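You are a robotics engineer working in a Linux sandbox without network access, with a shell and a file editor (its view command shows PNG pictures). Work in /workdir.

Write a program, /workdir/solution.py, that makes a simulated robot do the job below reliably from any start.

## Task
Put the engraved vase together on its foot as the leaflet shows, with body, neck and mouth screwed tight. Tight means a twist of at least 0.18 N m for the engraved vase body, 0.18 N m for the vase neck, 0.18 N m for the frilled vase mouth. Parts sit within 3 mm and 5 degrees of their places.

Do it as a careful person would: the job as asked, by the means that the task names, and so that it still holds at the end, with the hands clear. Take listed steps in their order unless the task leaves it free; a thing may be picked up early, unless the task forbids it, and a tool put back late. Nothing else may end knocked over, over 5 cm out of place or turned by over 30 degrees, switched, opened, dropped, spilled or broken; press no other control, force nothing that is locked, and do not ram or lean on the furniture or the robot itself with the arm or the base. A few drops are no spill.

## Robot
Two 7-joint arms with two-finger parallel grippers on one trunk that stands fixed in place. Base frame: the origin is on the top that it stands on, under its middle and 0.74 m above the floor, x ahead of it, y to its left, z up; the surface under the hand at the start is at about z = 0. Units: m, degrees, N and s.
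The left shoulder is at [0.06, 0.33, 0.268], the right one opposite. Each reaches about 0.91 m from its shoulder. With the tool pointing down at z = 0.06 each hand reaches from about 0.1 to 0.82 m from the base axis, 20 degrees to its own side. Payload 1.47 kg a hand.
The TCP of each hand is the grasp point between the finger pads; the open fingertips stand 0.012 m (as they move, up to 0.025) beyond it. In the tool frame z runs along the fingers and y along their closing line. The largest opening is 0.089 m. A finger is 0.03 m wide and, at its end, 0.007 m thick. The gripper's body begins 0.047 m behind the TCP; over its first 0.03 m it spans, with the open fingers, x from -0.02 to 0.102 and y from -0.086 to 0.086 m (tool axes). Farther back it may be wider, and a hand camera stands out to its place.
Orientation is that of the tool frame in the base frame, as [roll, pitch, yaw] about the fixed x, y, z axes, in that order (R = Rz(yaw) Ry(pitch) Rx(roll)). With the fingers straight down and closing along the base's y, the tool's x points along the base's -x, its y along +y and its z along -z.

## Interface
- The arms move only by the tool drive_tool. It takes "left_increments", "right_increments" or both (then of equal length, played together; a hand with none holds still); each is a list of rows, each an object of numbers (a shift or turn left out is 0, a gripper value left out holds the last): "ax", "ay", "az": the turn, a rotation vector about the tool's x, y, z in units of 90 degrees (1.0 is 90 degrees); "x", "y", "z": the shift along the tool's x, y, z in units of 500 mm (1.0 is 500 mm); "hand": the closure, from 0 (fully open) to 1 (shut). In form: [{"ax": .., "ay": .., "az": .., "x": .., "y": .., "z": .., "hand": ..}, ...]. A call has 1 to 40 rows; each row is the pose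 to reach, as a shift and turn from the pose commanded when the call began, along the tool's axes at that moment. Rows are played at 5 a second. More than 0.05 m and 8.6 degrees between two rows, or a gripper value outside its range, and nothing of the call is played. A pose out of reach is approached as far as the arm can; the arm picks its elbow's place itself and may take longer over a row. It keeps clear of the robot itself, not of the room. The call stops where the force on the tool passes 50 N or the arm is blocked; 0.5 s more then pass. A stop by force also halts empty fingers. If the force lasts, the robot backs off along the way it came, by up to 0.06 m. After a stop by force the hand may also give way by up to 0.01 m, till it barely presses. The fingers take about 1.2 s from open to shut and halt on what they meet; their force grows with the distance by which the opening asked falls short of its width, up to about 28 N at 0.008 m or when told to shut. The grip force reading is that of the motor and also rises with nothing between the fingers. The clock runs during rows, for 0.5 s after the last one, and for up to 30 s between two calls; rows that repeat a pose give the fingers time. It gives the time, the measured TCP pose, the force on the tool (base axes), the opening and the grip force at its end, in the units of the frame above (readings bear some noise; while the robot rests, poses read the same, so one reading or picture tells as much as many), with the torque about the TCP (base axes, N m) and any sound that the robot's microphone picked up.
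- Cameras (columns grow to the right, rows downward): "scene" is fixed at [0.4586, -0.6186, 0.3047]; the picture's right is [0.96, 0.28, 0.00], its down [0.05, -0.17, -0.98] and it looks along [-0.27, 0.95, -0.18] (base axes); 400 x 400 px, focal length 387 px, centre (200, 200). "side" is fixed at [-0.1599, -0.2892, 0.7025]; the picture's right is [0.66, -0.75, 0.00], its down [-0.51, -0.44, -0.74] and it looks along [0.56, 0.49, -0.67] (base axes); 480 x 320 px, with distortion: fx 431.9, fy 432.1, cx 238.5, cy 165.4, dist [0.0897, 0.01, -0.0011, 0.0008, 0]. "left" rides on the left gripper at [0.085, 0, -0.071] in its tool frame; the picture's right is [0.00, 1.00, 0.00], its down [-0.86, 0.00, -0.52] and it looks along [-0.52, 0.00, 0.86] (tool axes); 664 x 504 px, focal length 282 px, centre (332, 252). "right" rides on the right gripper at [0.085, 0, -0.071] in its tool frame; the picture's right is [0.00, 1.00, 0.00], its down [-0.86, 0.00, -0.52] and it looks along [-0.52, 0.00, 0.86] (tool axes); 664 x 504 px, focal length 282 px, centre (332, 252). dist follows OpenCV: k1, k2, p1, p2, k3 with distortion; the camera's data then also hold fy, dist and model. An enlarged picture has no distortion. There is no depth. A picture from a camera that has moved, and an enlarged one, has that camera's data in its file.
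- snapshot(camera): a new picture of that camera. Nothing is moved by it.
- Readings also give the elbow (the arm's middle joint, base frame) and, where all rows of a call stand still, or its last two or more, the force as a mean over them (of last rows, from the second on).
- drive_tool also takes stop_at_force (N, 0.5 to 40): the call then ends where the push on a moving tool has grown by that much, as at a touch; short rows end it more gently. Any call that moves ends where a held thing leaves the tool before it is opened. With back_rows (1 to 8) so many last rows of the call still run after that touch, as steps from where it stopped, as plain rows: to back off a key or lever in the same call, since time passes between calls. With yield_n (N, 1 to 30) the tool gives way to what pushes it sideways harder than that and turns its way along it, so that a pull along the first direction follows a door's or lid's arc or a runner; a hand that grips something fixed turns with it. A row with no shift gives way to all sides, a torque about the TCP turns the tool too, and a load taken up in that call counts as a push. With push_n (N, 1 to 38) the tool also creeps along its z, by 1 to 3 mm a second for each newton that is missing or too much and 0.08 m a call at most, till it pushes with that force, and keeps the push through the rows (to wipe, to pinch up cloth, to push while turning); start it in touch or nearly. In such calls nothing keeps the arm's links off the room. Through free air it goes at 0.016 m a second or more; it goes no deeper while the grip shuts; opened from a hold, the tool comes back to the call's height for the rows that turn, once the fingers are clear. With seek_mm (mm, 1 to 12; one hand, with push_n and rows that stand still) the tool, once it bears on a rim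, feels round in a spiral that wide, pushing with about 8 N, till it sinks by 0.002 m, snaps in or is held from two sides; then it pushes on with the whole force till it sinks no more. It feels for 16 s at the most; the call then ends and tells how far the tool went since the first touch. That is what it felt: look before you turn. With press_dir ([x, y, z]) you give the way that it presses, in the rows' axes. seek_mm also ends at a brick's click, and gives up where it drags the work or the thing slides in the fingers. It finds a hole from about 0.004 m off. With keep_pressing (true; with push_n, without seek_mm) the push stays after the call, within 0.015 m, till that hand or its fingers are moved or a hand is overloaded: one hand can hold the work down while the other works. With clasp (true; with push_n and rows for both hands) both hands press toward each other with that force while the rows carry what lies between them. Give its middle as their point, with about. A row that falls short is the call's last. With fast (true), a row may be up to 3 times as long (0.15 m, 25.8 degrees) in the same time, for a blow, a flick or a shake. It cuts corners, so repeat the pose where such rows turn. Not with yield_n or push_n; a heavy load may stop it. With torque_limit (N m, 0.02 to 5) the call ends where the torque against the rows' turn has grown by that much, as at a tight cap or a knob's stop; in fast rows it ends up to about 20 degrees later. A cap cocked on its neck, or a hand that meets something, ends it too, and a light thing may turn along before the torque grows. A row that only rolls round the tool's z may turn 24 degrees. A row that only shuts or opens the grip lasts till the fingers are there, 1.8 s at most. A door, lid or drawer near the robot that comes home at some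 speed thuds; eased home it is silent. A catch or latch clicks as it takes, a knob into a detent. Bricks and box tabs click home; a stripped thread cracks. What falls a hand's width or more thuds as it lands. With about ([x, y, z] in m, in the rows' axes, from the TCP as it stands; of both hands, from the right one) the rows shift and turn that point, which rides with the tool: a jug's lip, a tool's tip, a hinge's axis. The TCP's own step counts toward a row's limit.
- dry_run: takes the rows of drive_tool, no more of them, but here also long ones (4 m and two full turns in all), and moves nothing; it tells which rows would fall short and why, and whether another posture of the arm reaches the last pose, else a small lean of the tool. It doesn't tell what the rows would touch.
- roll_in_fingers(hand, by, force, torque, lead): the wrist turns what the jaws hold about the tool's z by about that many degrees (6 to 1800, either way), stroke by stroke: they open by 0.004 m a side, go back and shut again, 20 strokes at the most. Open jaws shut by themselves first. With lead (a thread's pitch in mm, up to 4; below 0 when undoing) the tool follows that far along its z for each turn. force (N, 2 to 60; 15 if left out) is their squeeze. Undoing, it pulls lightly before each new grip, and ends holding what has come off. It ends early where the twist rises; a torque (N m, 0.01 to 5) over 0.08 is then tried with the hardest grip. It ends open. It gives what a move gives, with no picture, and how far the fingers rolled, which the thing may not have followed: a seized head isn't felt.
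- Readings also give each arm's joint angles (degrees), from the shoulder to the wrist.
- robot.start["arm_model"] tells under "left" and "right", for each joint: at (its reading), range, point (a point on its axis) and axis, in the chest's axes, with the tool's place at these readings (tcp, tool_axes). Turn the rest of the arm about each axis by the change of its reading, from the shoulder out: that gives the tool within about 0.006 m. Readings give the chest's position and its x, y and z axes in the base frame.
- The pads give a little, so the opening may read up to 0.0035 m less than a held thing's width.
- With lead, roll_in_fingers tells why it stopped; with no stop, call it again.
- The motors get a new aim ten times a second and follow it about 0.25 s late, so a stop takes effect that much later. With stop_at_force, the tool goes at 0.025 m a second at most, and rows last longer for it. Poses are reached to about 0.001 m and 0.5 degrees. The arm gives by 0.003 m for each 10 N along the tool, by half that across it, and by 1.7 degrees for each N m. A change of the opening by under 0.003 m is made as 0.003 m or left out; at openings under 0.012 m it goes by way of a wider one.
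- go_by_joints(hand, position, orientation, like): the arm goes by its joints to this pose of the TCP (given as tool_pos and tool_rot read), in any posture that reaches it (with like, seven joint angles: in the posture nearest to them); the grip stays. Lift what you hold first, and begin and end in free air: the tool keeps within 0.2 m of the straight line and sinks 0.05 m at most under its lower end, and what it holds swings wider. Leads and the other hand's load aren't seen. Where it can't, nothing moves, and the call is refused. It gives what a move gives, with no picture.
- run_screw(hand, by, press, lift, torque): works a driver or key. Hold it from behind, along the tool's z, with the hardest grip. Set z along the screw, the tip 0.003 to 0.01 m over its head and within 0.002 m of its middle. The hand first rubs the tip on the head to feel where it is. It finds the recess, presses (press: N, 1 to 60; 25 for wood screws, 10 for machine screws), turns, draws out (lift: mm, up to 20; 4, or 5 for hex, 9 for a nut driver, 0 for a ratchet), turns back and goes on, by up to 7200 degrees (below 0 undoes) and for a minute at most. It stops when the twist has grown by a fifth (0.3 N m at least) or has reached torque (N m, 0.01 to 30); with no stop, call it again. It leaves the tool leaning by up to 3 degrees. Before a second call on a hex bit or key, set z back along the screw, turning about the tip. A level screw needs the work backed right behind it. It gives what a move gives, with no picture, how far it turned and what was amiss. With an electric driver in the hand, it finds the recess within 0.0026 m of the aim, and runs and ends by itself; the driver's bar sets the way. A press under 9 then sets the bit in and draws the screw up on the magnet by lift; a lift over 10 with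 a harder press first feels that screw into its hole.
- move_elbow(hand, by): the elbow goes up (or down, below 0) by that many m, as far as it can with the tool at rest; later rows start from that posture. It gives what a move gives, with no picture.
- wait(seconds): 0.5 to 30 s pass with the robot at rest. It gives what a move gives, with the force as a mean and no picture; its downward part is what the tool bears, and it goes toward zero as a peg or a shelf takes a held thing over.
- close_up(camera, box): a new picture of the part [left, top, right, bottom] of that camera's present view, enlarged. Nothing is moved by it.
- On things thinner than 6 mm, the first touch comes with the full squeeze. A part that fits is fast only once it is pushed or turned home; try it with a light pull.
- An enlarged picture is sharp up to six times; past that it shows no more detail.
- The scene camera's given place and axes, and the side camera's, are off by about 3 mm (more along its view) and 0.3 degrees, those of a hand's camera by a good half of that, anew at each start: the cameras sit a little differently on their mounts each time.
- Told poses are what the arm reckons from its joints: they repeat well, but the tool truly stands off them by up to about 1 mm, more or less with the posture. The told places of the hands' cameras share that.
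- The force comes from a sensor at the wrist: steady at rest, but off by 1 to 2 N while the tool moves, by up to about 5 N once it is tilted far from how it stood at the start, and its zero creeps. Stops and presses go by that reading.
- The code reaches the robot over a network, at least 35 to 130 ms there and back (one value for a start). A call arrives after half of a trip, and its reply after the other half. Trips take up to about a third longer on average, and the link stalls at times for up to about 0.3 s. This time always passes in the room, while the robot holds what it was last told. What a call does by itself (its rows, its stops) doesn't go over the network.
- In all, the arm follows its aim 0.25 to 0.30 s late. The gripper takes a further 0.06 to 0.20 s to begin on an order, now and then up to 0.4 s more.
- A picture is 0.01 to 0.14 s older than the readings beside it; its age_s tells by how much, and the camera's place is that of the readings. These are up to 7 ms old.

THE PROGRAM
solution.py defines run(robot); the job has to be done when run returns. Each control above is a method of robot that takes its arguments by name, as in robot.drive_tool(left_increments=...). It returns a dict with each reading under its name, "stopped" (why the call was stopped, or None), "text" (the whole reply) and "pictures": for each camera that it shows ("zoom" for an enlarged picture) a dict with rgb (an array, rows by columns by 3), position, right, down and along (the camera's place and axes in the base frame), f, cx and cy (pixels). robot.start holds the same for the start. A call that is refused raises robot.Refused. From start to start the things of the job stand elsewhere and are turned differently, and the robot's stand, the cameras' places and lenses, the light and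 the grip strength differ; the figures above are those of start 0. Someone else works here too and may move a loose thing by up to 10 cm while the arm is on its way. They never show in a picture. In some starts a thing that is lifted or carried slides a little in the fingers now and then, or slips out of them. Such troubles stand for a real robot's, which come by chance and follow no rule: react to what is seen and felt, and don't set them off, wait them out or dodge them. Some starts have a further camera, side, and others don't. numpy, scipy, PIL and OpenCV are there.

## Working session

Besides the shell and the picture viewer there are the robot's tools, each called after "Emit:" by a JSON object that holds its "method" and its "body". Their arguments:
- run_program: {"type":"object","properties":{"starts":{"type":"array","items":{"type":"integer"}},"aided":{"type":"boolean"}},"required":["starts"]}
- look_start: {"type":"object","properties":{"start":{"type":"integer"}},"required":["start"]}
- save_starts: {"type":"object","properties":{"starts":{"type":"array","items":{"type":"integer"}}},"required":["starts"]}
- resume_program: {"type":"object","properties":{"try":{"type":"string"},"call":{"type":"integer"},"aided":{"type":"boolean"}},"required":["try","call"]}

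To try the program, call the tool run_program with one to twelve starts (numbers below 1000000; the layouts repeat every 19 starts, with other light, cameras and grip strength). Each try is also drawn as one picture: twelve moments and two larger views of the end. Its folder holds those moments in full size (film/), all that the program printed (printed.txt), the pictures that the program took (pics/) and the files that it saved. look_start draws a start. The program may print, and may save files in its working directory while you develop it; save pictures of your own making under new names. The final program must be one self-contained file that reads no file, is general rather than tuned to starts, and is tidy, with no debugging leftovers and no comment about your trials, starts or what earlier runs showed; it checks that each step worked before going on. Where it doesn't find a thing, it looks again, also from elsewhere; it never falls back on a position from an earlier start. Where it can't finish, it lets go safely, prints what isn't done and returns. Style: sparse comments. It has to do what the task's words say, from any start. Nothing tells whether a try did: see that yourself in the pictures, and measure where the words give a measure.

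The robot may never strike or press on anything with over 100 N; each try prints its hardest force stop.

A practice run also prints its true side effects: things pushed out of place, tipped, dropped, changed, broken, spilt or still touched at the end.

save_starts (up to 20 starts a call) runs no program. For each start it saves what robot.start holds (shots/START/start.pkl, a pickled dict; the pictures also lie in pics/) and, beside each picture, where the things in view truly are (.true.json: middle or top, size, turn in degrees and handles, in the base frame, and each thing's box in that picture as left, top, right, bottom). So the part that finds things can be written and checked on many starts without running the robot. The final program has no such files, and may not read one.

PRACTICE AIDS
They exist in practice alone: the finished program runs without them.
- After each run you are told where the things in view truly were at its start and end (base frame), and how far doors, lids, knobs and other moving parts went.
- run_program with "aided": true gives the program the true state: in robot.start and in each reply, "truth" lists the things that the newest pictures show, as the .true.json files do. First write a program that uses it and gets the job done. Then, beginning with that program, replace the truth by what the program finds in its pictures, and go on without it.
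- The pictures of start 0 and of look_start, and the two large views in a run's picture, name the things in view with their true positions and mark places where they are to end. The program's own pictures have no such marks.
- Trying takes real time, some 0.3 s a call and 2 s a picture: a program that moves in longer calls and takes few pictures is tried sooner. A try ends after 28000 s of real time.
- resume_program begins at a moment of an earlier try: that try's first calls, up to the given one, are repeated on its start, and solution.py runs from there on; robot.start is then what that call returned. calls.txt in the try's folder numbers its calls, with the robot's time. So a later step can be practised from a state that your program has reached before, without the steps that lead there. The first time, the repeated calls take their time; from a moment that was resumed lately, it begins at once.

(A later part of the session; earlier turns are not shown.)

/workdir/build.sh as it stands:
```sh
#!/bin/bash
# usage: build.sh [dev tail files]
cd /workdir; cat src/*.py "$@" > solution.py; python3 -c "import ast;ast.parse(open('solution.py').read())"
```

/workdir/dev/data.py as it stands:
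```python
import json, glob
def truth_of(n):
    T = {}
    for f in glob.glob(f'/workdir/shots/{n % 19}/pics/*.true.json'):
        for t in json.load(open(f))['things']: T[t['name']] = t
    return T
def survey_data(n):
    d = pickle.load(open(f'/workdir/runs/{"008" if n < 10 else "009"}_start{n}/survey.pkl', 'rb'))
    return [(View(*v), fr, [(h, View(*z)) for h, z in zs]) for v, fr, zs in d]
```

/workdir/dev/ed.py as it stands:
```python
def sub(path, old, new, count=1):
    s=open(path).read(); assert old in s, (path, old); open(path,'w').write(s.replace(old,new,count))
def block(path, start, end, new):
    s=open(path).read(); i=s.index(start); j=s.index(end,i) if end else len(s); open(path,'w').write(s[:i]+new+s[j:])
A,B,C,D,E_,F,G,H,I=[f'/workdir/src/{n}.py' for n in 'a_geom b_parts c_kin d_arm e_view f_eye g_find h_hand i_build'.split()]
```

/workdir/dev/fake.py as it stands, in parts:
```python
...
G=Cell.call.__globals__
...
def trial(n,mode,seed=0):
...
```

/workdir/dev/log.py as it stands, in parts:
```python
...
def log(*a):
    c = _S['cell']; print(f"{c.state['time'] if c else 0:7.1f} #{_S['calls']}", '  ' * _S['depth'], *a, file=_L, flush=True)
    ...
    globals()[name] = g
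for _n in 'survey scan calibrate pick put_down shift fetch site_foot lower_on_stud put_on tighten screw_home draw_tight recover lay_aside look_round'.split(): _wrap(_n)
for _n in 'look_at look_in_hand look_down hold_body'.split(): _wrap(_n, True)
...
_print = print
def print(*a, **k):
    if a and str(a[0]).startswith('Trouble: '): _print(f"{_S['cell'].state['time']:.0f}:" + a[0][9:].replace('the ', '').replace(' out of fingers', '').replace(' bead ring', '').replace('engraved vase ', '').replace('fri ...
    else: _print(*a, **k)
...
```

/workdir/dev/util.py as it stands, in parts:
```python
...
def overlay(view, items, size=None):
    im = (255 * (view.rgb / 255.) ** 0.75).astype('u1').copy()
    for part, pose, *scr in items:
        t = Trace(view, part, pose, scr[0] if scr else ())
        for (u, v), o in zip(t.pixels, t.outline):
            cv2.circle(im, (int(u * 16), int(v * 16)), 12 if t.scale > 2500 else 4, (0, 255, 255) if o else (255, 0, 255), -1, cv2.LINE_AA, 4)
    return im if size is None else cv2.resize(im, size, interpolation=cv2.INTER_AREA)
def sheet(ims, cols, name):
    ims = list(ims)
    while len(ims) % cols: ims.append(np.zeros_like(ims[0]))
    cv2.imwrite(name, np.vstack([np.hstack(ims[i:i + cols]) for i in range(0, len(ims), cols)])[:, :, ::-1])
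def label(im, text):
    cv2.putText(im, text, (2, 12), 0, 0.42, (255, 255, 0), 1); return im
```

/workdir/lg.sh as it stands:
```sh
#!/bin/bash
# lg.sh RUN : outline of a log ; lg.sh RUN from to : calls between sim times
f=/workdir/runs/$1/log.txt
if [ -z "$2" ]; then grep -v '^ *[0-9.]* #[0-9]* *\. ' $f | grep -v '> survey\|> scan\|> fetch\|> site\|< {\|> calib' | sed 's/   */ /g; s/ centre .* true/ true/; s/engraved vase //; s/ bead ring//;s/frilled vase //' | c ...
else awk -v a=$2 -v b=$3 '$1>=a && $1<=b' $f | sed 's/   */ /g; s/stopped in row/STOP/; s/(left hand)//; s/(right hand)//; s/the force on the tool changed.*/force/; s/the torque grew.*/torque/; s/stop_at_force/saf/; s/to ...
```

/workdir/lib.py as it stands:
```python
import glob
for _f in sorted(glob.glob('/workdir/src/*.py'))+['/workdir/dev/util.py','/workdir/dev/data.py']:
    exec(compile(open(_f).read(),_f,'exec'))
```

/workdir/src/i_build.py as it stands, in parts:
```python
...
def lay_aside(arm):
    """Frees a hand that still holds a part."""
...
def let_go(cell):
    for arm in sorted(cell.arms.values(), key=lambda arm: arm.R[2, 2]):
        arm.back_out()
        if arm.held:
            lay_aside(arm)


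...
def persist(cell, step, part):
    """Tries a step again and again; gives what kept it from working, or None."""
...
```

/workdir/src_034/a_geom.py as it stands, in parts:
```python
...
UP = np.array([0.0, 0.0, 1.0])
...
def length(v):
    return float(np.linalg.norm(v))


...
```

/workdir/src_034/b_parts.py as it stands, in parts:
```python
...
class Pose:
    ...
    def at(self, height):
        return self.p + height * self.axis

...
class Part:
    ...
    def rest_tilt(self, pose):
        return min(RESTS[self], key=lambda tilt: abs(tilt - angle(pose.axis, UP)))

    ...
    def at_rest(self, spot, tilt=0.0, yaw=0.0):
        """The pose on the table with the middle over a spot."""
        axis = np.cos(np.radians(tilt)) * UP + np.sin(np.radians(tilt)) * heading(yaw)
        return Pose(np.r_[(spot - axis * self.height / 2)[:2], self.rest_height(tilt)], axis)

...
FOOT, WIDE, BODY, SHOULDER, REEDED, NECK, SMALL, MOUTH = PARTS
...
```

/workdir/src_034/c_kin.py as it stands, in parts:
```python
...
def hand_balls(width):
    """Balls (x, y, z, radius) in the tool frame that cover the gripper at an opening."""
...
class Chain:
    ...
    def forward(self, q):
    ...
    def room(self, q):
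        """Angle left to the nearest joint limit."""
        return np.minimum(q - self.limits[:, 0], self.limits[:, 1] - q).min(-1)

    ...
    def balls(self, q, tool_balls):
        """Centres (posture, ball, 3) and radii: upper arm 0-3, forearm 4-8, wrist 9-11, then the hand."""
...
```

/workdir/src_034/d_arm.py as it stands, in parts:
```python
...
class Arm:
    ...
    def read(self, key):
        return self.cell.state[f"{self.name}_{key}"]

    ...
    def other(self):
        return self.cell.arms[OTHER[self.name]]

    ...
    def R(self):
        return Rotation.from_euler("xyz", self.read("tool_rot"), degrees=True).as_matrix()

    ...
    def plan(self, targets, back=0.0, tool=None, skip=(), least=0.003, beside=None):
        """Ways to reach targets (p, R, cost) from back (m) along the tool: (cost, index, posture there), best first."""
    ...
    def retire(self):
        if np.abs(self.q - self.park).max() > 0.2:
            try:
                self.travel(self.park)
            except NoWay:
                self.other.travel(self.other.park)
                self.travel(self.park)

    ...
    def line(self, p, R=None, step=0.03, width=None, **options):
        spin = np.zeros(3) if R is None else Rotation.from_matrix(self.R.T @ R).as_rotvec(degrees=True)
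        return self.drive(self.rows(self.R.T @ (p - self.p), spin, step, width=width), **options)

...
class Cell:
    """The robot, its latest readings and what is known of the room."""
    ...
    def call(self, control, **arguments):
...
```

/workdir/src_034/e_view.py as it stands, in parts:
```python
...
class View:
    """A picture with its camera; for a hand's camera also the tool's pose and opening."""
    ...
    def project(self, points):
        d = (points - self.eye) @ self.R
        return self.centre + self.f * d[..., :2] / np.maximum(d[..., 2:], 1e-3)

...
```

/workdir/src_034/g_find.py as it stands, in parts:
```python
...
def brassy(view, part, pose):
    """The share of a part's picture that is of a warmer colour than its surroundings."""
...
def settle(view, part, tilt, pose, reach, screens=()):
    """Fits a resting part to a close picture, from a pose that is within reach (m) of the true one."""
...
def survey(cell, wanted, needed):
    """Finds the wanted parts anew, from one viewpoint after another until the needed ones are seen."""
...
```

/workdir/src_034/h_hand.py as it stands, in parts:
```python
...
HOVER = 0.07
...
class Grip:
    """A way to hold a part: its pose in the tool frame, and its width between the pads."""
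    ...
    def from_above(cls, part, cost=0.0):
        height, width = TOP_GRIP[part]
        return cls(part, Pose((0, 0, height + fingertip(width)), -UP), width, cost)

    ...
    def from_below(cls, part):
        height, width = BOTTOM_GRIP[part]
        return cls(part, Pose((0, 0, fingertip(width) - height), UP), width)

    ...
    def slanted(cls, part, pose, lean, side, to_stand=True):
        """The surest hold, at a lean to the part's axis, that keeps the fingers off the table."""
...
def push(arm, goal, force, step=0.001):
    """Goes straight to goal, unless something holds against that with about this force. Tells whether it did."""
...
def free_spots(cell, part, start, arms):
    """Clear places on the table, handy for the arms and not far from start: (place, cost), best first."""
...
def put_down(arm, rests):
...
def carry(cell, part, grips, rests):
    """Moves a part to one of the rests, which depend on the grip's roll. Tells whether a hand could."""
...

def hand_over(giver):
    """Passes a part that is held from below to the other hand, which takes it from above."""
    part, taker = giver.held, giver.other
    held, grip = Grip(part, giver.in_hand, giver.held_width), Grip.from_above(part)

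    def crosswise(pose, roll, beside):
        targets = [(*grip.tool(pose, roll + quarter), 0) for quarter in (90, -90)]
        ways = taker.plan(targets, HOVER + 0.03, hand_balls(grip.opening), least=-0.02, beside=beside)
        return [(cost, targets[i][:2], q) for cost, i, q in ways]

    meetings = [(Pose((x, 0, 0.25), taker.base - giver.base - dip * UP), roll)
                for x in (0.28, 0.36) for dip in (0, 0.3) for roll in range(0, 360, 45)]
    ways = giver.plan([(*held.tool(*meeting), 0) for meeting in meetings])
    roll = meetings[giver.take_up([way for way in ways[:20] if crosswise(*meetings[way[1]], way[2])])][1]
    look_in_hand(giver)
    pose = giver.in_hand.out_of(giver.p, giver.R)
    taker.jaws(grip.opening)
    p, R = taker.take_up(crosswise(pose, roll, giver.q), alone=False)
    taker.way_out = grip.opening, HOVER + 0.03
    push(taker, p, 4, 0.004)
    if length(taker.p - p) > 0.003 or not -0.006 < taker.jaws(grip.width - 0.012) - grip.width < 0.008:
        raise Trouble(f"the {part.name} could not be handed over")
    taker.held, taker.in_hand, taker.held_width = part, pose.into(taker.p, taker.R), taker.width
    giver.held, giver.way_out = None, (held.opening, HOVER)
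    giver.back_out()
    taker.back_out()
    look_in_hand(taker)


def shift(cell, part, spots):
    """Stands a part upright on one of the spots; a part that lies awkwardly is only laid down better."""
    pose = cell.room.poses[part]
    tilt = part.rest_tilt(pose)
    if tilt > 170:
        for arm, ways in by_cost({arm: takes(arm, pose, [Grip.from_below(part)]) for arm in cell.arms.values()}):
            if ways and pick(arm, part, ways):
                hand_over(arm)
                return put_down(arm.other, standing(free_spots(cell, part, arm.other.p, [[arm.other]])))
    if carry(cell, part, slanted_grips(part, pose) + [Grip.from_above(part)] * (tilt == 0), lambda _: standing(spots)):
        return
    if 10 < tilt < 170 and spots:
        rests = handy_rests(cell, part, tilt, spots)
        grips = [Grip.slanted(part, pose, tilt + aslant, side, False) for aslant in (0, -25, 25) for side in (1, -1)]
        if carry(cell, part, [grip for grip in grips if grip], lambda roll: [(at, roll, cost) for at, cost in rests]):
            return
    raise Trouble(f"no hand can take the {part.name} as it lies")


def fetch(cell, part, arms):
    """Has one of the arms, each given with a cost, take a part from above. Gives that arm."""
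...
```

```bash
cd /workdir && cat > dev/e13.py <<'E'
def flip(cell, part):
    arms = {a: 0 for a in cell.arms.values()}
    arm = fetch(cell, part, arms)
    above = Grip.from_above
    Grip.from_above = lambda part, cost=0: Grip.from_below(part)
    try: hand_over(arm)
    finally: Grip.from_above = above
    spots = free_spots(cell, part, arm.other.p, [[arm.other]])
    put_down(arm.other, [(part.at_rest(s, 180), roll, c) for s, c in spots for roll in range(0, 360, 30)])
def lay(cell, part):
    pose = cell.room.poses[part]
    spots = free_spots(cell, part, pose.p, [list(cell.arms.values())])
    rests = [(part.at_rest(s, 66.9, yaw), c + cell.random.random() * 3) for s, c in spots for yaw in range(0, 360, 30)]
    grips = [g for lean in (40, 55) for side in (1, -1) if (g := Grip.slanted(part, part.at_rest(pose.p, 66.9), lean, side))]
    assert carry(cell, part, grips, lambda roll: [(at, 0, c) for at, c in rests])
def again(cell, part):
    for a in cell.arms.values(): a.retire()
    t = [(x['centre'], x['tilt']) for cam in ('scene',) for x in cell.call('snapshot', camera=cam)['truth'] if x['name'] == part.name]
    cell.room.poses.pop(part)
    found = survey(cell, [part], [part])
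    _print(part.name, 'true', t, 'found', part in found and (found[part].at(part.height / 2).round(3), part.rest_tilt(found[part])))
    def step(cell, part):
        arm = fetch(cell, part, {a: 0 for a in cell.arms.values()}); lay_aside(arm)
    _print(' ->', persist(cell, step, part), cell.state['time'])
def run(robot):
    cell = Cell(robot); _S['cell'] = cell
    persist(cell, look_round, FOOT)
    for f, part in ((flip, SHOULDER), (lay, MOUTH), (flip, MOUTH)):
        try: f(cell, part)
        except (Trouble, AssertionError) as t:
            _print('setup failed', f.__name__, part.name, t); let_go(cell)
        again(cell, part)
E
python3 - <<'E'
import re
s=open('/workdir/dev/log.py').read()
s=s.replace("'survey scan calibrate pick","'hand_over survey scan calibrate pick")
open('/workdir/dev/log.py','w').write(s)
E
./build.sh dev/util.py dev/log.py dev/e13.py
```

```text
(no output)
```

Emit:
{"method": "run_program", "body": {"starts": [9,14], "aided": true}}

```text
start 9: the program ran to its end; ended at 319 s after 213 calls; force stops 0; side effects: none; picture: runs/036_start9/film.png
truly, at the start (base frame, m): vase foot middle [0.408, 0.265, 0.019], turned -104.0 degrees; wide bead ring middle [0.321, 0.243, 0.006], turned -149.0 degrees; vase shoulder middle [0.403, -0.003, 0.013], turned 123.0 degrees; reeded bead ring middle [0.351, 0.346, 0.005], turned 49.0 degrees; small bead ring middle [0.238, 0.002, 0.006], turned -8.0 degrees; engraved vase body middle [0.347, 0.165, 0.025], turned -158.0 degrees; vase neck middle [0.431, 0.059, 0.013], turned -100.0 degrees; frilled vase mouth middle [0.213, 0.153, 0.02], turned -7.0 degrees; leaflet middle [0.649, 0.269, 0.133], turned -96.0 degrees; rouge can middle [0.695, -0.35, 0.021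], turned -110.0 degrees
truly, at the end (base frame, m): vase foot middle [0.408, 0.265, 0.019], turned -104.0 degrees; wide bead ring middle [0.321, 0.243, 0.006], turned -149.0 degrees; vase shoulder middle [0.391, -0.059, 0.013], turned 104.0 degrees; reeded bead ring middle [0.351, 0.346, 0.005], turned 49.0 degrees; small bead ring middle [0.238, 0.002, 0.006], turned -8.0 degrees; engraved vase body middle [0.344, 0.171, 0.025], turned 131.0 degrees; vase neck middle [0.431, 0.059, 0.013], turned -100.0 degrees; frilled vase mouth middle [0.451, -0.209, 0.02], turned 125.0 degrees; rouge can middle [0.695, -0.35, 0.021], turned -110.0 degrees; polished show vase middle [0.705, 0.76, 0.201], turned -90.0 degrees
setup failed flip vase shoulder out of the right arm's reach
vase shoulder true [([0.39, -0.059, 0.013], 0)] found (array([ 0.389, -0.058,  0.012]), 0)
 -> None 138.6
frilled vase mouth true [([0.39, -0.209, 0.02], 67)] found (array([ 0.389, -0.208,  0.019]), 66.9)
 -> None 249.9
setup failed flip frilled vase mouth out of the right arm's reach
frilled vase mouth true [([0.451, -0.209, 0.02], 0)] found (array([ 0.449, -0.207,  0.02 ]), 0)
 -> None 318.7

start 14: the program ran to its end; ended at 343 s after 223 calls; force stops 0; side effects: none; picture: runs/036_start14/film.png
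truly, at the start (base frame, m): vase foot middle [0.419, 0.276, 0.019], turned 94.0 degrees; wide bead ring middle [0.287, -0.128, 0.006], turned -101.0 degrees; vase shoulder middle [0.21, -0.181, 0.013], turned 179.0 degrees; reeded bead ring middle [0.417, 0.181, 0.005], turned -140.0 degrees; small bead ring middle [0.368, -0.317, 0.006], turned 14.0 degrees; engraved vase body middle [0.366, 0.389, 0.025], turned -2.0 degrees; vase neck middle [0.428, -0.192, 0.013], turned -145.0 degrees; frilled vase mouth middle [0.381, -0.06, 0.02], turned 70.0 degrees; leaflet middle [0.592, -0.038, 0.133], turned -96.0 degrees
truly, at the end (base frame, m): vase foot middle [0.419, 0.276, 0.019], turned 94.0 degrees; wide bead ring middle [0.287, -0.128, 0.006], turned -101.0 degrees; vase shoulder middle [0.15, -0.104, 0.013], turned 178.0 degrees; reeded bead ring middle [0.417, 0.181, 0.005], turned -140.0 degrees; small bead ring middle [0.368, -0.317, 0.006], turned 14.0 degrees; engraved vase body middle [0.366, 0.389, 0.025], turned -2.0 degrees; vase neck middle [0.428, -0.192, 0.013], turned -145.0 degrees; frilled vase mouth middle [0.315, 0.017, 0.02], turned -90.0 degrees; leaflet middle [0.592, -0.038, 0.133], turned -96.0 degrees; polished show vase middle [0.655, 0.56, 0.201], turned -90.0 degrees
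setup failed flip vase shoulder the fingers missed the vase shoulder
vase shoulder true [([0.197, -0.105, 0.013], 0)] found (array([ 0.195, -0.105,  0.012]), 0)
 -> None 147.3
frilled vase mouth true [([0.316, 0.015, 0.02], 67)] found (array([0.314, 0.016, 0.019]), 66.9)
 -> None 270.2
setup failed flip frilled vase mouth out of the right arm's reach
frilled vase mouth true [([0.314, 0.015, 0.02], 0)] found (array([0.312, 0.016, 0.02 ]), 0)
 -> None 342.9
```

```bash
cd /workdir && W=150 ./lg.sh 036_start9 | head -24; W=150 ./lg.sh 036_start14 | tail -22 | head -12
```

```text
 0.0 #0 > look_round vase foot
 34.6 #14 [1] look_at reeded ([349.8 346.8 0.1] [0. 0. 1.]) [0.85] true ([0.351, 0.346, 0.005], 49.0, 0) 
 48.5 #29 < [ 0.3 -0. -0. ] [-0.03 -0.14 -0.08]
 60.9 #36 [2] look_at wide ([323.4 243.6 -4. ] [ 0.004 -0.001 1. ]) [0.77] true ([0.321, 0.243, 0.006], -149.0, 0) 
 75.0 #51 < [-0.9 -0.2 -3.5] [0.08 0.11 0.08]
 75.0 #51 > pick right vase shoulder 
 79.4 #54 [3] look_at vase shoulder ([403.7 -2.6 0.2] [ 0. -0.001 1. ]) [0.67] true ([0.403, -0.003, 0.013], 123.0, 0) 
 87.9 #60 [4] look_in_hand vase shoulder ([403.5 -3.2 60.3] [ 0.004 -0.014 1. ]) [0.78, 0.79, 0.79, 0.79, 0.79, 0.79, 0.79, 0.11, 0.11, 0.1, 0.12] tru
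 87.9 #60 > hand_over right
 87.9 #60 !! hand_over NoWay("out of the right arm's reach") 
 87.9 #60 > lay_aside right
 87.9 #60 > put_down right 
 90.8 #62 [5] look_in_hand vase shoulder ([390.3 -58.6 70.7] [ 0.006 -0.009 1. ]) [0.78, 0.78, 0.78, 0.78, 0.78, 0.78, 0.78, 0.2, 0.13, 0.12, 0.13] tr
 111.4 #75 > pick left vase shoulder 
 116.5 #78 [6] look_at vase shoulder ([389. -59.1 0.1] [-0.001 -0.001 1. ]) [0.66] true ([0.39, -0.059, 0.013], 113.0, 0) 
 125.0 #84 [7] look_in_hand vase shoulder ([389. -58.8 58.9] [-0.012 0.001 1. ]) [0.75, 0.77, 0.77, 0.77, 0.77, 0.77, 0.77, 0.27, 0.14, 0.13, 0.13] tr
 125.0 #84 > lay_aside left
 125.0 #84 > put_down left 
 127.4 #86 [8] look_in_hand vase shoulder ([390.1 -58.9 69.7] [0.001 0.003 1. ]) [0.75, 0.75, 0.75, 0.75, 0.75, 0.75, 0.75, 0.23, 0.13, 0.13, 0.13] tr
 138.6 #92 > pick left mouth 
 143.2 #96 [9] look_at mouth ([213.2 152.6 1. ] [ 0.006 -0.004 1. ]) [0.47] true ([0.213, 0.153, 0.02], -7.0, 0) 
 150.7 #102 [10] look_in_hand mouth ([232.9 136.7 51.2] [ 0.002 -0.004 1. ]) [0.46, 0.45, 0.44, 0.42, 0.45, 0.38, 0.31, 0.15, 0.17, 0.13, 0.13] true (
 150.7 #102 > put_down left 
 153.1 #104 CALL go_by_joints raised go_by_joints was refused: it found no way there; nothing moved
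 228.5 #150 > put_down right 
 233.9 #153 [16] look_in_hand mouth ([353.1 -8.2 52.7] [0.012 0.007 1. ]) [0.62, 0.62, 0.62, 0.63, 0.62, 0.59, 0.59, 0.57, 0.58, 0.57, 0.5] true ([0.3
 245.1 #159 > pick right mouth 
 248.4 #162 [17] look_at mouth ([313.6 15.6 -0.3] [-0.006 -0.007 1. ]) [0.46] true ([0.314, 0.014, 0.02], -40.0, 0) 
 255.9 #168 [18] look_in_hand mouth ([313.7 16.2 61.3] [-0.005 0.007 1. ]) [0.36, 0.37, 0.37, 0.38, 0.37, 0.35, 0.35, 0.17, 0.11, 0.12, 0.1, 0.37, 0.3
 255.9 #168 > lay_aside right
 255.9 #168 > put_down right 
 259.3 #170 [19] look_in_hand mouth ([314.5 16. 71.3] [ 0.004 -0.009 1. ]) [0.38, 0.4, 0.34, 0.42, 0.4, 0.39, 0.39, 0.15, 0.18, 0.13, 0.1, 0.39, 0.32,
 270.2 #176 > pick right mouth 
 272.4 #179 [20] look_at mouth ([314.4 16. -0.3] [-0.013 -0.004 1. ]) [0.43] true ([0.314, 0.014, 0.02], -69.0, 0) 
 279.8 #185 [21] look_in_hand mouth ([314.8 15.7 61.7] [-0.006 0.004 1. ]) [0.31, 0.32, 0.44, 0.44, 0.32, 0.38, 0.23, 0.14, 0.1, 0.1, 0.09, 0.3, 0.37,
 279.8 #185 > hand_over right
```

```bash
cd /workdir && W=170 ./lg.sh 036_start9 140 160 | cut -c1-170; python3 - <<'E'
s=open('/workdir/src/h_hand.py').read()
f=s[s.index('def hand_over'):s.index('def shift')].replace('def hand_over','def hand_back').replace('Grip.from_above(part)','Grip.from_below(part)').replace('taker.base - giver.base - dip * UP','giver.base - taker.base + dip * UP')
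t=open('/workdir/dev/e13.py').read()
t=t.replace('''    above = Grip.from_above
    Grip.from_above = lambda part, cost=0: Grip.from_below(part)
    try: hand_over(arm)
    finally: Grip.from_above = above
''','    hand_back(arm)\n').replace("((flip, SHOULDER), (lay, MOUTH), (flip, MOUTH))","((flip, SHOULDER), (flip, MOUTH))")
open('/workdir/dev/e14.py','w').write(f+t)
E
./build.sh dev/util.py dev/log.py dev/e14.py
```

```text
 140.8 #93 . l n1 d=[0. 0. 0.] az=0.0 w=80 -> [390.5 -58.9 107.7] [-179.9,0.6,-29.9] j7=-20 F=[-0.4,-0.3,-0.1] T=[0.05,-0.06,0.0] w=79.7 g=0.0 
 141.8 #94 . l go_by -> [390.8 -59.4 147.6] [-179.9,0.5,-29.9] j7=-20 F=[0.5,-0.1,-0.1] T=[0.01,0.07,-0.01] w=79.7 g=0.0 
 143.2 #95 . l go_by -> [252.5 120. 99.4] [179.9,39.9,-40.1] j7=-3 F=[0.3,0.0,0.2] T=[-0.02,-0.01,0.0] w=79.7 g=0.1 
 143.2 #96 [9] look_at frilled vase mouth ([213.2 152.6 1. ] [ 0.006 -0.004 1. ]) [0.47] centre [213.3 152.5 21. ] true ([0.213,0.153,0.02],-7.0,0) 
 144.2 #97 . l n1 d=[-0.2 0.2 19.7] az=-0.1 w=80 -> [242.4 128.1 84.7] [179.9,40.0,-40.1] j7=-4 F=[0.3,-0.3,0.6] T=[0.0,-0.06,-0.04] w=79.7 g=0.0 
 147.5 #98 . l n13 d=[ 0.3 -0.1 50.1] az=0.0 {'saf': 5} -> [218.2 148.8 46.2] [180.0,40.0,-40.1] j7=-3 F=[0.6,-0.3,0.2] T=[0.02,0.01,-0.02] w=79.7 g=0.1 
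 148.9 #99 . l n1 d=[0. 0. 0.] az=0.0 w=45 -> [218.3 148.7 46.4] [180.0,40.0,-40.1] j7=-3 F=[0.5,-0.5,0.8] T=[0.03,-0.02,-0.03] w=58.1 g=26.4 
 149.7 #100 . l n1 d=[-12.9 0. -15.3] az=0.0 -> [218.2 148.7 66.1] [179.9,39.9,-40.1] j7=-3 F=[0.2,-0.1,-0.1] T=[-0.04,-0.04,-0.02] w=58.1 g=27.2 
 150.7 #101 . l n2 d=[ -0. 0. -40.] az=0.0 -> [238.1 132.1 97.2] [179.9,40.0,-40.1] j7=-4 F=[0.0,-0.3,-0.6] T=[0.04,-0.04,-0.07] w=58.1 g=27.4 
 150.7 #102 [10] look_in_hand frilled vase mouth ([232.9 136.7 51.2] [ 0.002 -0.004 1. ]) [0.46,0.45,0.44,0.42,0.45,0.38,0.31,0.15,0.17,0.13,0.13] centre [233. 136.6 71.2
 150.7 #102 > put_down left 
 153.1 #103 . l go_by -> [238.4 132.1 137.4] [180.0,40.0,-40.1] j7=-4 F=[0.5,-0.5,-0.8] T=[0.06,0.02,-0.05] w=58.1 g=26.5 
 153.1 #104 CALL go_by_joints raised go_by_joints was refused: it found no way there; nothing moved
 153.1 #105 CALL go_by_joints raised go_by_joints was refused: it found no way there; nothing moved
 156.1 #106 . l go_by -> [ 336.8 -209.4 137.2] [180.0,-26.9,-0.2] j7=-91 F=[-0.2,0.0,-0.6] T=[-0.01,-0.02,0.0] w=58.1 g=27.1 
 157.0 #107 . l go_by -> [ 336.5 -209.5 97.9] [180.0,-26.9,-0.1] j7=-94 F=[0.1,0.1,0.0] T=[-0.02,0.07,0.01] w=58.1 g=27.4 
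 157.0 #108 [11] look_in_hand frilled vase mouth ([ 376.3 -208.9 73.9] [-0.916 -0.002 0.402]) [0.48,0.48,0.43,0.43,0.48,0.42,0.4,0.39,0.39,0.32,0.34] centre [ 358. -208.9
 158.8 #109 . l n2 d=[13. -0.3 43.6] az=0.1 -> [ 367.5 -209. 65. ] [-180.0,-27.5,-0.2] j7=-94 F=[-0.2,-0.2,-0.2] T=[0.0,0.02,0.03] w=58.1 g=26.8 
```

Emit:
{"method": "run_program", "body": {"starts": [9,12], "aided": true}}

```text
start 9: the program ran to its end; ended at 247 s after 176 calls; force stops 0; side effects: none; picture: runs/037_start9/film.png
truly, at the start (base frame, m): vase foot middle [0.408, 0.265, 0.019], turned -104.0 degrees; wide bead ring middle [0.321, 0.243, 0.006], turned -149.0 degrees; vase shoulder middle [0.403, -0.003, 0.013], turned 123.0 degrees; reeded bead ring middle [0.351, 0.346, 0.005], turned 49.0 degrees; small bead ring middle [0.238, 0.002, 0.006], turned -8.0 degrees; engraved vase body middle [0.347, 0.165, 0.025], turned -158.0 degrees; vase neck middle [0.431, 0.059, 0.013], turned -100.0 degrees; frilled vase mouth middle [0.213, 0.153, 0.02], turned -7.0 degrees; leaflet middle [0.649, 0.269, 0.133], turned -96.0 degrees; rouge can middle [0.695, -0.35, 0.021], turned -110.0 degrees
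truly, at the end (base frame, m): vase foot middle [0.408, 0.265, 0.019], turned -104.0 degrees; wide bead ring middle [0.321, 0.243, 0.006], turned -149.0 degrees; vase shoulder middle [0.361, -0.044, 0.013], turned 74.0 degrees; reeded bead ring middle [0.351, 0.346, 0.005], turned 49.0 degrees; small bead ring middle [0.238, 0.002, 0.006], turned -8.0 degrees; engraved vase body middle [0.344, 0.171, 0.025], turned 131.0 degrees; vase neck middle [0.431, 0.059, 0.013], turned -100.0 degrees; frilled vase mouth middle [0.466, -0.149, 0.02], turned -7.0 degrees; rouge can middle [0.695, -0.35, 0.021], turned -110.0 degrees; polished show vase middle [0.705, 0.76, 0.201], turned -90.0 degrees
setup failed flip vase shoulder go_by_joints was refused: it found no way there; nothing moved
vase shoulder true [([0.36, -0.045, 0.013], 0)] found (array([ 0.358, -0.043,  0.012]), 0)
 -> None 151.3
setup failed flip frilled vase mouth go_by_joints was refused: it found no way there; nothing moved
frilled vase mouth true [([0.466, -0.149, 0.02], 0)] found (array([ 0.463, -0.146,  0.02 ]), 0)
 -> None 246.9

start 12: the program ran to its end; ended at 211 s after 148 calls; force stops 0; side effects: none; picture: runs/037_start12/film.png
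truly, at the start (base frame, m): vase foot middle [0.2, 0.045, 0.019], turned 77.0 degrees; wide bead ring middle [0.298, 0.096, 0.006], turned 100.0 degrees; vase shoulder middle [0.322, -0.176, 0.013], turned 93.0 degrees; reeded bead ring middle [0.371, 0.196, 0.005], turned 60.0 degrees; small bead ring middle [0.337, 0.005, 0.006], turned 101.0 degrees; engraved vase body middle [0.393, 0.384, 0.025], turned 29.0 degrees; vase neck middle [0.246, -0.059, 0.013], turned 59.0 degrees; frilled vase mouth middle [0.436, 0.096, 0.02], turned -20.0 degrees; leaflet middle [0.619, -0.063, 0.133], turned -88.0 degrees
truly, at the end (base frame, m): vase foot middle [0.2, 0.045, 0.019], turned 77.0 degrees; wide bead ring middle [0.298, 0.096, 0.006], turned 100.0 degrees; vase shoulder middle [0.36, -0.122, 0.013], turned 103.0 degrees; reeded bead ring middle [0.371, 0.196, 0.005], turned 60.0 degrees; small bead ring middle [0.337, 0.005, 0.006], turned 101.0 degrees; engraved vase body middle [0.393, 0.384, 0.025], turned 29.0 degrees; vase neck middle [0.246, -0.059, 0.013], turned 59.0 degrees; frilled vase mouth middle [0.481, 0.27, 0.02], turned 61.0 degrees; leaflet middle [0.619, -0.063, 0.133], turned -88.0 degrees; polished show vase middle [0.705, 0.61, 0.201], turned -90.0 degrees
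setup failed flip vase shoulder go_by_joints was refused: it found no way there; nothing moved
vase shoulder true [([0.36, -0.122, 0.013], 0)] found (array([ 0.359, -0.121,  0.012]), 0)
 -> None 161.8
setup failed flip frilled vase mouth the frilled vase mouth is not where it was
frilled vase mouth true [([0.431, 0.006, 0.02], 0)] found (array([0.43 , 0.008, 0.02 ]), 0)
 -> None 211.2
```

```bash
cd /workdir && grep -c refused runs/034*/log.txt runs/026*/log.txt | tr '\n' ' ' | sed 's/runs.//g; s/.log.txt//g'; echo; for r in 037_start9 037_start12; do grep -B4 -A3 -m1 "refused" runs/$r/log.txt | sed 's/   */ /g; s/, /,/g' | cut -c1-150; echo; done; sed -n '60,75p' runs/037_start9/calls.txt
```

```text
034_start200:0 034_start201:1 034_start202:0 034_start203:0 034_start204:0 034_start205:0 034_start206:1 034_start207:0 034_start208:0 034_start209:0 026_start102:0 026_start104:0 026_start106:2 026_start107:3 026_start109:8 026_start110:0 026_start111:0 026_start112:2 026_start113:1 026_start98:0 
 92.2 #64 . r go_by -> [360.9 -24.7 261. ] [-114.8,0.3,0.4] j7=-32 F=[-0.7,-0.1,-0.7] T=[-0.02,-0.01,-0.08] w=57.6 g=26.4 
 92.2 #65 [6] look_in_hand vase shoulder ([361.7 0.6 250.1] [-0.002 -0.909 0.417]) [0.78,0.78,0.78,0.78,0.78,0.78,0.19,0.18,0.17,0.12,0.11] centre [36
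 94.0 #66 . l drive n1 d=[0. 0. 0.] az=0.0 w=80 -> [268.3 690.7 240.8] [-179.8,-1.9,60.0] j7=-1 F=[0.3,-0.1,0.1] T=[0.02,0.04,0.0] w=79.9 g=0.1 
 95.9 #67 . l go_by -> [368. 323.2 155.3] [145.5,53.8,44.4] j7=-7 F=[0.2,-0.4,0.1] T=[0.04,0.02,-0.08] w=79.9 g=0.2 
 95.9 #68 CALL go_by_joints raised go_by_joints was refused: it found no way there; nothing moved
 95.9 #69 CALL go_by_joints raised go_by_joints was refused: it found no way there; nothing moved
 95.9 #70 CALL go_by_joints raised go_by_joints was refused: it found no way there; nothing moved
 97.9 #71 . l go_by -> [361.9 153.7 285.4] [82.3,69.1,-31.9] j7=-14 F=[0.4,-0.1,-0.4] T=[-0.06,-0.03,-0.15] w=79.9 g=0.0 

 103.3 #68 . l go_by -> [360.4 24.7 260.1] [122.7,40.2,22.0] j7=-12 F=[-0.2,-0.3,-0.6] T=[0.02,-0.02,0.01] w=57.1 g=24.2 
 103.3 #69 [6] look_in_hand vase shoulder ([360.8 -0.6 249.9] [0.002 0.908 0.419]) [0.66,0.66,0.66,0.66,0.66,0.66,0.39,0.1,0.1,0.07,0.09] centre [360.
 106.2 #70 . r drive n1 d=[0. 0. 0.] az=0.0 w=80 -> [ 267.9 -691.3 241.6] [-179.8,-1.9,-60.0] j7=0 F=[-0.2,0.2,0.1] T=[-0.03,-0.02,-0.01] w=79.9 g=0.1
 107.8 #71 . r go_by -> [ 348.8 -355.7 144.7] [176.2,61.4,-87.9] j7=28 F=[0.4,-0.1,0.7] T=[-0.09,0.01,0.06] w=79.9 g=0.1 
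 107.8 #72 CALL go_by_joints raised go_by_joints was refused: it found no way there; nothing moved
 107.8 #73 CALL go_by_joints raised go_by_joints was refused: it found no way there; nothing moved
 107.8 #74 CALL go_by_joints raised go_by_joints was refused: it found no way there; nothing moved
 107.8 #75 CALL go_by_joints raised go_by_joints was refused: it found no way there; nothing moved

60 86.3 s drive_tool
61 87.2 s drive_tool
62 88.3 s drive_tool
63 88.3 s close_up
64 92.2 s go_by_joints
65 92.3 s close_up
66 94.0 s drive_tool
67 95.9 s go_by_joints
68 97.9 s go_by_joints
69 101.1 s go_by_joints
70 102.7 s go_by_joints
71 105.2 s go_by_joints
72 105.3 s close_up
73 107.0 s drive_tool
74 109.5 s drive_tool
75 112.8 s drive_tool
```

```bash
cd /workdir && grep -A14 "#71 " runs/037_start9/log.txt | sed 's/   */ /g; s/, /,/g' | cut -c1-130 | head -9; cat > /tmp/ho2.py <<'E'
import sys; sys.argv=['x']; sys.path.insert(0,'/workdir/dev'); sys.path.insert(0,'/workdir')
from fake import *
exec(open('/workdir/dev/e14.py').read().split('def flip')[0],G)
tr=Arm.travel
def travel(self,goal):
    tr(self,goal)
    if any(f.name=='hand_back' for f in traceback.extract_stack()):
        for q in self.came_by:
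            c,r=self.chain.balls(q,hand_balls(self.width)); d,s=self.other.chain.balls(self.other.q,hand_balls(self.other.width))
            gap=np.linalg.norm(c[0][:,None]-d[0],axis=-1)-r[:,None]-s
            print(self.name,np.degrees(q).round(),self.chain.forward(q)[0][0].round(3),'gap',gap.min().round(3),np.unravel_index(gap.argmin(),gap.shape))
Arm.travel=travel
def run(robot):
    cell=G['Cell'](robot); persist(cell,look_round,FOOT)
    G['hand_back'](fetch(cell,SHOULDER,{cell.arms['right']:0}))
G['run']=run
trial(9,'n',0)
E
OMP_NUM_THREADS=1 python3 /tmp/ho2.py | cut -c1-200
```

```text
 97.9 #71 . l go_by -> [361.9 153.7 285.4] [82.3,69.1,-31.9] j7=-14 F=[0.4,-0.1,-0.4] T=[-0.06,-0.03,-0.15] w=79.9 g=0.0 
 97.9 #72 CALL go_by_joints raised go_by_joints was refused: it found no way there; nothing moved
 97.9 #73 CALL go_by_joints raised go_by_joints was refused: it found no way there; nothing moved
 97.9 #74 CALL go_by_joints raised go_by_joints was refused: it found no way there; nothing moved
 97.9 #74 > lay_aside right
 97.9 #74 > put_down right 
 101.1 #75 . l go_by -> [377.1 396.3 197.1] [153.6,40.1,44.0] j7=-7 F=[0.0,-0.7,-0.1] T=[0.05,0.0,-0.05] w=79.9 g=0.0 
 102.7 #76 . l go_by -> [268.6 690. 240.8] [179.9,-1.7,59.9] j7=-0 F=[-0.3,-0.3,0.0] T=[0.05,-0.02,0.0] w=79.9 g=0.0 
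 105.2 #77 . r go_by -> [360.5 -43.4 97. ] [180.0,0.3,60.1] j7=-16 F=[0.0,-0.2,-0.5] T=[0.03,0.0,0.0] w=57.6 g=26.8 
right [ 44.  13.   0. 126.  -0.  41. -56.] [ 0.403 -0.003  0.088] gap 0.318 (np.int64(45), np.int64(0))
right [ 19. -21.   3. 151.  84.  59. -33.] [ 0.36  -0.025  0.261] gap 0.346 (np.int64(12), np.int64(0))
left [-60. -12.   0. 128.   0.  62.   0.] [0.268 0.691 0.241] gap 0.346 (np.int64(0), np.int64(12))
left [-24.  24.   9. 147.  78. 113.  10.] [0.36  0.15  0.222] gap 0.142 (np.int64(15), np.int64(12))
left [-19.  28.  14. 147.  86. 109.   7.] [0.36  0.096 0.206] gap 0.102 (np.int64(18), np.int64(27))
9 0 2s moves 14 17 [] Traceback (most recent call last):
  File "/workdir/dev/fake.py", line 94, in trial
    try: G['run'](rb)
         ~~~~~~~~^^^^
  File "/tmp/ho2.py", line 15, in run
    G['hand_back'](fetch(cell,SHOULDER,{cell.arms['right']:0}))
    ~~~~~~~~~~~~~~^^^^^^^^^^^^^^^^^^^^^^^^^^^^^^^^^^^^^^^^^^^^^
  File "<string>", line 22, in hand_back
lib.Trouble: the vase shoulder could not be handed over
 1 
```

```bash
cd /workdir && python3 - <<'E'
import sys; sys.path.insert(0,'dev')
from ed import *
for f in (H,'/workdir/dev/e14.py'):
    sub(f,"ways = taker.plan(targets, HOVER + 0.03, hand_balls","ways = taker.plan(targets, stand_off, hand_balls")
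    sub(f,"    taker.way_out = grip.opening, HOVER + 0.03\n    push(taker, p, 4, 0.004)","    taker.way_out = grip.opening, stand_off\n    taker.line(p - 0.06 * R[:, 2], R)\n    push(taker, p, 4, 0.004)")
    sub(f,"    part, taker = giver.held, giver.other\n","    part, taker, stand_off = giver.held, giver.other, 0.18\n")
E
./build.sh dev/util.py dev/log.py dev/e14.py
```

```text
(no output)
```

Emit:
{"method": "run_program", "body": {"starts": [9], "aided": true}}

```text
start 9: the program ran to its end; ended at 425 s after 378 calls; force stops 0; side effects: none; picture: runs/038_start9/film.png
truly, at the start (base frame, m): vase foot middle [0.408, 0.265, 0.019], turned -104.0 degrees; wide bead ring middle [0.321, 0.243, 0.006], turned -149.0 degrees; vase shoulder middle [0.403, -0.003, 0.013], turned 123.0 degrees; reeded bead ring middle [0.351, 0.346, 0.005], turned 49.0 degrees; small bead ring middle [0.238, 0.002, 0.006], turned -8.0 degrees; engraved vase body middle [0.347, 0.165, 0.025], turned -158.0 degrees; vase neck middle [0.431, 0.059, 0.013], turned -100.0 degrees; frilled vase mouth middle [0.213, 0.153, 0.02], turned -7.0 degrees; leaflet middle [0.649, 0.269, 0.133], turned -96.0 degrees; rouge can middle [0.695, -0.35, 0.021], turned -110.0 degrees
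truly, at the end (base frame, m): vase foot middle [0.408, 0.265, 0.019], turned -104.0 degrees; wide bead ring middle [0.321, 0.243, 0.006], turned -149.0 degrees; vase shoulder middle [0.362, -0.044, 0.013], turned -173.0 degrees; reeded bead ring middle [0.351, 0.346, 0.005], turned 49.0 degrees; small bead ring middle [0.238, 0.002, 0.006], turned -8.0 degrees; engraved vase body middle [0.366, 0.067, 0.025], turned 86.0 degrees; vase neck middle [0.431, 0.059, 0.013], turned -100.0 degrees; frilled vase mouth middle [0.36, -0.043, 0.045], turned 52.0 degrees
vase shoulder true [] found False
194:<<run_path>.Part object at 0x7f82b2bae190>; 204:<<run_path>.Part object at 0x7f82b2bae190>; 209:<<run_path>.Part object at 0x7f82b2bae190>; 214:<<run_path>.Part object at 0x7f82b2bae190>; 219:<<run_path>.Part object at 0x7f82b2bae190>; 224:<<run_path>.Part object at 0x7f82b2bae190>; 227:<<run_path>.Part object at 0x7f82b2bae190>; 232:<<run_path>.Part object at 0x7f82b2bae190>; 236:<<run_path>.Part object at 0x7f82b2bae190>; 241:<<run_path>.Part object at 0x7f82b2bae190>; 245:<<run_path>.Part object at 0x7f82b2bae190>; 249:<<run_path>.Part object at 0x7f82b2bae190>; 254:<<run_path>.Part object at 0x7f82b2bae190>; 258:<<run_path>.Part object at 0x7f82b2bae190>; 263:<<run_path>.Part object at 0x7f82b2bae190>; 267:<<run_path>.Part object at 0x7f82b2bae190>;  -> <<run_path>.Part object at 0x7f82b2bae190> 266.8
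setup failed flip frilled vase mouth go_by_joints was refused: it found no way there; nothing moved
frilled vase mouth true [([0.36, -0.043, 0.045], 0)] found False
396:<<run_path>.Part object at 0x7f82b2bd5bf0>; 409:<<run_path>.Part object at 0x7f82b2bd5bf0>; 411:<<run_path>.Part object at 0x7f82b2bd5bf0>; 412:<<run_path>.Part object at 0x7f82b2bd5bf0>; 413:<<run_path>.Part object at 0x7f82b2bd5bf0>; 414:<<run_path>.Part object at 0x7f82b2bd5bf0>; 415:<<run_path>.Part object at 0x7f82b2bd5bf0>; 416:<<run_path>.Part object at 0x7f82b2bd5bf0>; 417:<<run_path>.Part object at 0x7f82b2bd5bf0>; 418:<<run_path>.Part object at 0x7f82b2bd5bf0>; 419:<<run_path>.Part object at 0x7f82b2bd5bf0>; 420:<<run_path>.Part object at 0x7f82b2bd5bf0>; 422:<<run_path>.Part object at 0x7f82b2bd5bf0>; 423:<<run_path>.Part object at 0x7f82b2bd5bf0>; 424:<<run_path>.Part object at 0x7f82b2bd5bf0>; 425:<<run_path>.Part object at 0x7f82b2bd5bf0>;  -> <<run_path>.Part object at 0x7f82b2bd5bf0> 424.7
```

```bash
cd /workdir && W=150 ./lg.sh 038_start9 88 135 | sed 's/ F=.* w=/ w=/' | cut -c1-150; ls runs/038_start9/pics | sed -n '28,60p' | grep png | tr '\n' ' '
```

```text
 92.1 #64 . r go_by -> [360.3 -25.8 262.2] [-114.3,0.2,0.5] j7=-33 w=57.6 g=27.1 
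 92.1 #65 [6] look_in_hand vase shoulder ([360.9 0. 251.1] [-0.003 -0.912 0.411]) [0.78,0.78,0.78,0.78,0.78,0.79,0.19,0.2,0.15,0.11,0.12] centre [360.
 94.2 #66 . l n1 d=[0. 0. 0.] az=0.0 w=80 -> [268.4 691.3 240.9] [179.9,-2.0,60.2] j7=-1 w=79.9 g=0.0 
 96.7 #67 . l go_by -> [344.7 381.3 121.9] [123.8,-15.4,-16.0] j7=84 w=79.9 g=0.1 
 96.7 #68 CALL go_by_joints raised go_by_joints was refused: it found no way there; nothing moved
 96.7 #69 CALL go_by_joints raised go_by_joints was refused: it found no way there; nothing moved
 96.7 #70 CALL go_by_joints raised go_by_joints was refused: it found no way there; nothing moved
 96.7 #71 CALL go_by_joints raised go_by_joints was refused: it found no way there; nothing moved
 98.9 #72 . l go_by -> [394.2 323.3 214.2] [68.4,31.9,-0.5] j7=43 w=79.9 g=0.0 
 100.5 #73 . l go_by -> [359.6 167.8 173.6] [-0.5,65.9,-90.7] j7=1 w=79.9 g=0.0 
 101.9 #74 . l n4 d=[ -0.9 0.2 119.8] az=0.2 -> [359.1 59.5 224.1] [0.3,65.4,-89.7] j7=-11 w=79.9 g=0.0 
 105.7 #75 . l n16 d=[ 1.2 0.3 60.3] az=0.0 {'saf': 4} -> [359.7 3.7 247.8] [0.5,65.4,-89.5] j7=-16 w=79.9 g=0.
 107.2 #76 . l n1 d=[0. 0. 0.] az=0.0 w=46 -> [360.1 4. 247.7] [0.5,65.5,-89.4] j7=-16 w=57.6 g=27.5 
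 108.4 #77 . r n1 d=[0. 0. 0.] az=0.0 w=80 -> [360.2 -25.7 262.1] [-114.3,0.2,0.6] j7=-33 w=79.7 g=0.1 
 110.4 #78 . r n3 d=[ -0. -0. -70.] az=0.0 -> [361.6 -88.8 291.1] [-114.3,0.2,0.6] j7=-29 w=79.7 g=0.1 
 112.4 #79 . l n7 d=[ 0. 0. -180.] az=0.0 -> [359.7 167.9 172.9] [0.4,65.4,-89.5] j7=2 w=57.6 g=26.9 
 112.4 #80 [7] look_in_hand vase shoulder ([359.4 163.9 176.3] [ 0.008 -0.912 0.409]) [0.55,0.56,0.56,0.56,0.56,0.56,0.32,0.3,0.26,0.27,0.29] centre [
 112.4 #80 > put_down left 
 115.8 #81 . r go_by -> [ 430. -383.2 238.8] [-146.8,1.9,-27.7] j7=-14 w=79.7 g=0.1 
 117.3 #82 . r go_by -> [ 267.8 -691.6 241.3] [-179.8,-2.1,-60.1] j7=0 w=79.7 g=0.1 
 118.7 #83 . l go_by -> [360. 167.6 213.1] [0.4,65.5,-89.5] j7=-5 w=57.6 g=26.8 
 120.1 #84 . l go_by -> [285.8 67.2 167.6] [107.3,70.9,-32.3] j7=-1 w=57.6 g=26.9 
 121.5 #85 . l go_by -> [322.6 -35.8 192. ] [149.2,24.8,-33.1] j7=2 w=57.6 g=27.0 
 123.0 #86 . l go_by -> [360.5 -45.7 99.8] [179.9,0.5,-60.0] j7=8 w=57.6 g=27.2 
 123.0 #87 [8] look_in_hand vase shoulder ([359.3 -44.4 94.6] [-0.01 -0.001 -1. ]) [0.56,0.56,0.56,0.55,0.56,0.56,0.37,0.17,0.16,0.15,0.13] centre [35
 125.2 #88 . l n2 d=[ 0.3 -0.5 39.3] az=-0.0 -> [361.3 -45.2 61.1] [-179.5,0.2,-60.0] j7=8 w=57.6 g=26.8 
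 127.6 #89 . l n9 d=[ 0.1 0.7 25.6] az=0.0 {'saf': 4} -> [361.4 -45.4 35.2] [-179.5,0.2,-60.0] j7=7 w=57.6 g=27.2 
 130.5 #90 . l n15 d=[-0.2 0.6 8.7] az=0.0 {'saf': 3} -> [360.6 -45.9 30.6] [-179.5,0.2,-60.0] j7=7 w=57.6 g=26.6 
 131.7 #91 . l n7 d=[-0.3 -0.4 4.1] az=0.0 {'saf': 3} -> [361.1 -45.6 30.5] [-179.5,0.2,-60.0] j7=7 w=57.6 g=27.1 
 132.9 #92 . l n1 d=[0. 0. 0.] az=0.0 w=80 -> [361.1 -45.6 30.5] [-179.5,0.2,-60.0] j7=7 w=79.2 g=0.1 
 134.2 #93 . l n3 d=[ 0. -0. -80.] az=0.0 -> [359.9 -46.2 110.4] [-179.5,0.1,-60.0] j7=7 w=79.2 g=0.0 
020_zoom.png 023_zoom.png 026_zoom.png 028_zoom.png 031_zoom.png 034_zoom.png 036_zoom.png 046_zoom.png 049_zoom.png 052_zoom.png 054_zoom.png 057_zoom.png 060_zoom.png 062_zoom.png 067_zoom.png 069_zoom.png 076_zoom.png 
```

```bash
cd /workdir && ls runs/038_start9/pics | grep png | tr '\n' ' ' | cut -c200-900; cat grid.py; cat runs/038_start9/pics/$(ls runs/038_start9/pics | grep zoom.json | tail -1) | head -c 500
```

```text
6_zoom.png 028_zoom.png 031_zoom.png 034_zoom.png 036_zoom.png 046_zoom.png 049_zoom.png 052_zoom.png 054_zoom.png 057_zoom.png 060_zoom.png 062_zoom.png 067_zoom.png 069_zoom.png 076_zoom.png 079_zoom.png 097_zoom.png 105_zoom.png 118_scene.png 121_left.png 122_zoom.png 123_zoom.png 126_left.png 127_zoom.png 128_zoom.png 129_zoom.png 134_right.png 135_zoom.png 136_zoom.png 137_zoom.png 138_zoom.png 144_left.png 145_zoom.png 146_zoom.png 147_zoom.png 149_left.png 150_zoom.png 151_zoom.png 152_zoom.png 153_zoom.png 154_zoom.png 157_left.png 158_zoom.png 159_zoom.png 160_zoom.png 166_right.png 167_zoom.png 168_zoom.png 169_zoom.png 170_zoom.png 171_zoom.png 173_right.png 174_zoom.png 175_zoom.p
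import sys,cv2,numpy as np
def grid(files,out,cols=2,rot=False,w=None):
    ims=[]
    for f in files:
        im=cv2.imread(f)
        if rot: im=im[::-1,::-1].copy()
        W=w or 664; H=int(W*504/664)
        s=min(W/im.shape[1],H/im.shape[0]); im=cv2.resize(im,None,fx=s,fy=s,interpolation=cv2.INTER_AREA)
        c=np.zeros((H,W,3),np.uint8); c[:im.shape[0],:im.shape[1]]=im[:H,:W]
        cv2.putText(c,f.split('/')[-1][:-4],(3,14),0,0.5,(0,255,255),1); ims.append(c)
    while len(ims)%cols: ims.append(np.zeros_like(ims[0]))
    cv2.imwrite(out,np.vstack([np.hstack(ims[i:i+cols]) for i in range(0,len(ims),cols)]))
if __name__=='__main__':
    out,cols,w,rot=sys.argv[1],int(sys.argv[2]),int(sys.argv[3]),int(sys.argv[4]); grid(sys.argv[5:],out,cols,rot,w)
{"position": [0.4459, -0.1494, 0.4116], "right": [-0.4981, -0.8671, 0.0003], "down": [-0.6318, 0.3631, 0.6848], "along": [-0.5939, 0.3409, -0.7288], "f": 994.8, "cx": 724.0, "cy": 647.6, "age_s": 0.108}
```

```bash
cd /workdir && cat > /tmp/ud.py <<'E'
import sys,json,glob; sys.path.insert(0,'/workdir')
from lib import *
def load(f):
    d=json.load(open(f[:-4]+'.json')); d['rgb']=cv2.imread(f)[:,:,::-1]; return View(d)
spot=np.array([0.361,-0.045,0.01]); ims=[]
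for f in sorted(glob.glob('/workdir/runs/038_start9/pics/*_zoom.png')):
    n=int(f.split('/')[-1][:3])
    if not (n==105 or 121<n<200): continue
    v=load(f); px=v.project(spot)
    if n!=105 and length(px-v.size/2)>110: continue
    pose,score=settle(v,SHOULDER,180,SHOULDER.at_rest(spot,180),0.012) if n!=105 else (None,0)
    print(n,round(score,2),pose and pose.p, pose and round(brassy(v,SHOULDER,pose),2))
    ims.append(label(overlay(v,[(SHOULDER,pose)] if pose else [],(443,336)),f'{n}'))
sheet(ims[:6],3,'/workdir/v/ud1.png')
E
python3 /tmp/ud.py
```

```text
105 0 None None
122 0.57 [ 0.3604 -0.0447  0.0253] 0.92
128 0.58 [ 0.3605 -0.0435  0.0267] 0.91
137 0.6 [ 0.3593 -0.044   0.0212] 0.89
146 0.59 [ 0.3605 -0.0441  0.0259] 0.9
158 0.59 [ 0.3604 -0.0426  0.0257] 0.9
170 0.63 [ 0.3612 -0.0418  0.0213] 0.88
176 0.57 [ 0.3588 -0.0426  0.0227] 0.88
187 0.58 [ 0.3602 -0.0446  0.0254] 0.92
195 0.58 [ 0.3601 -0.0446  0.0254] 0.93
```

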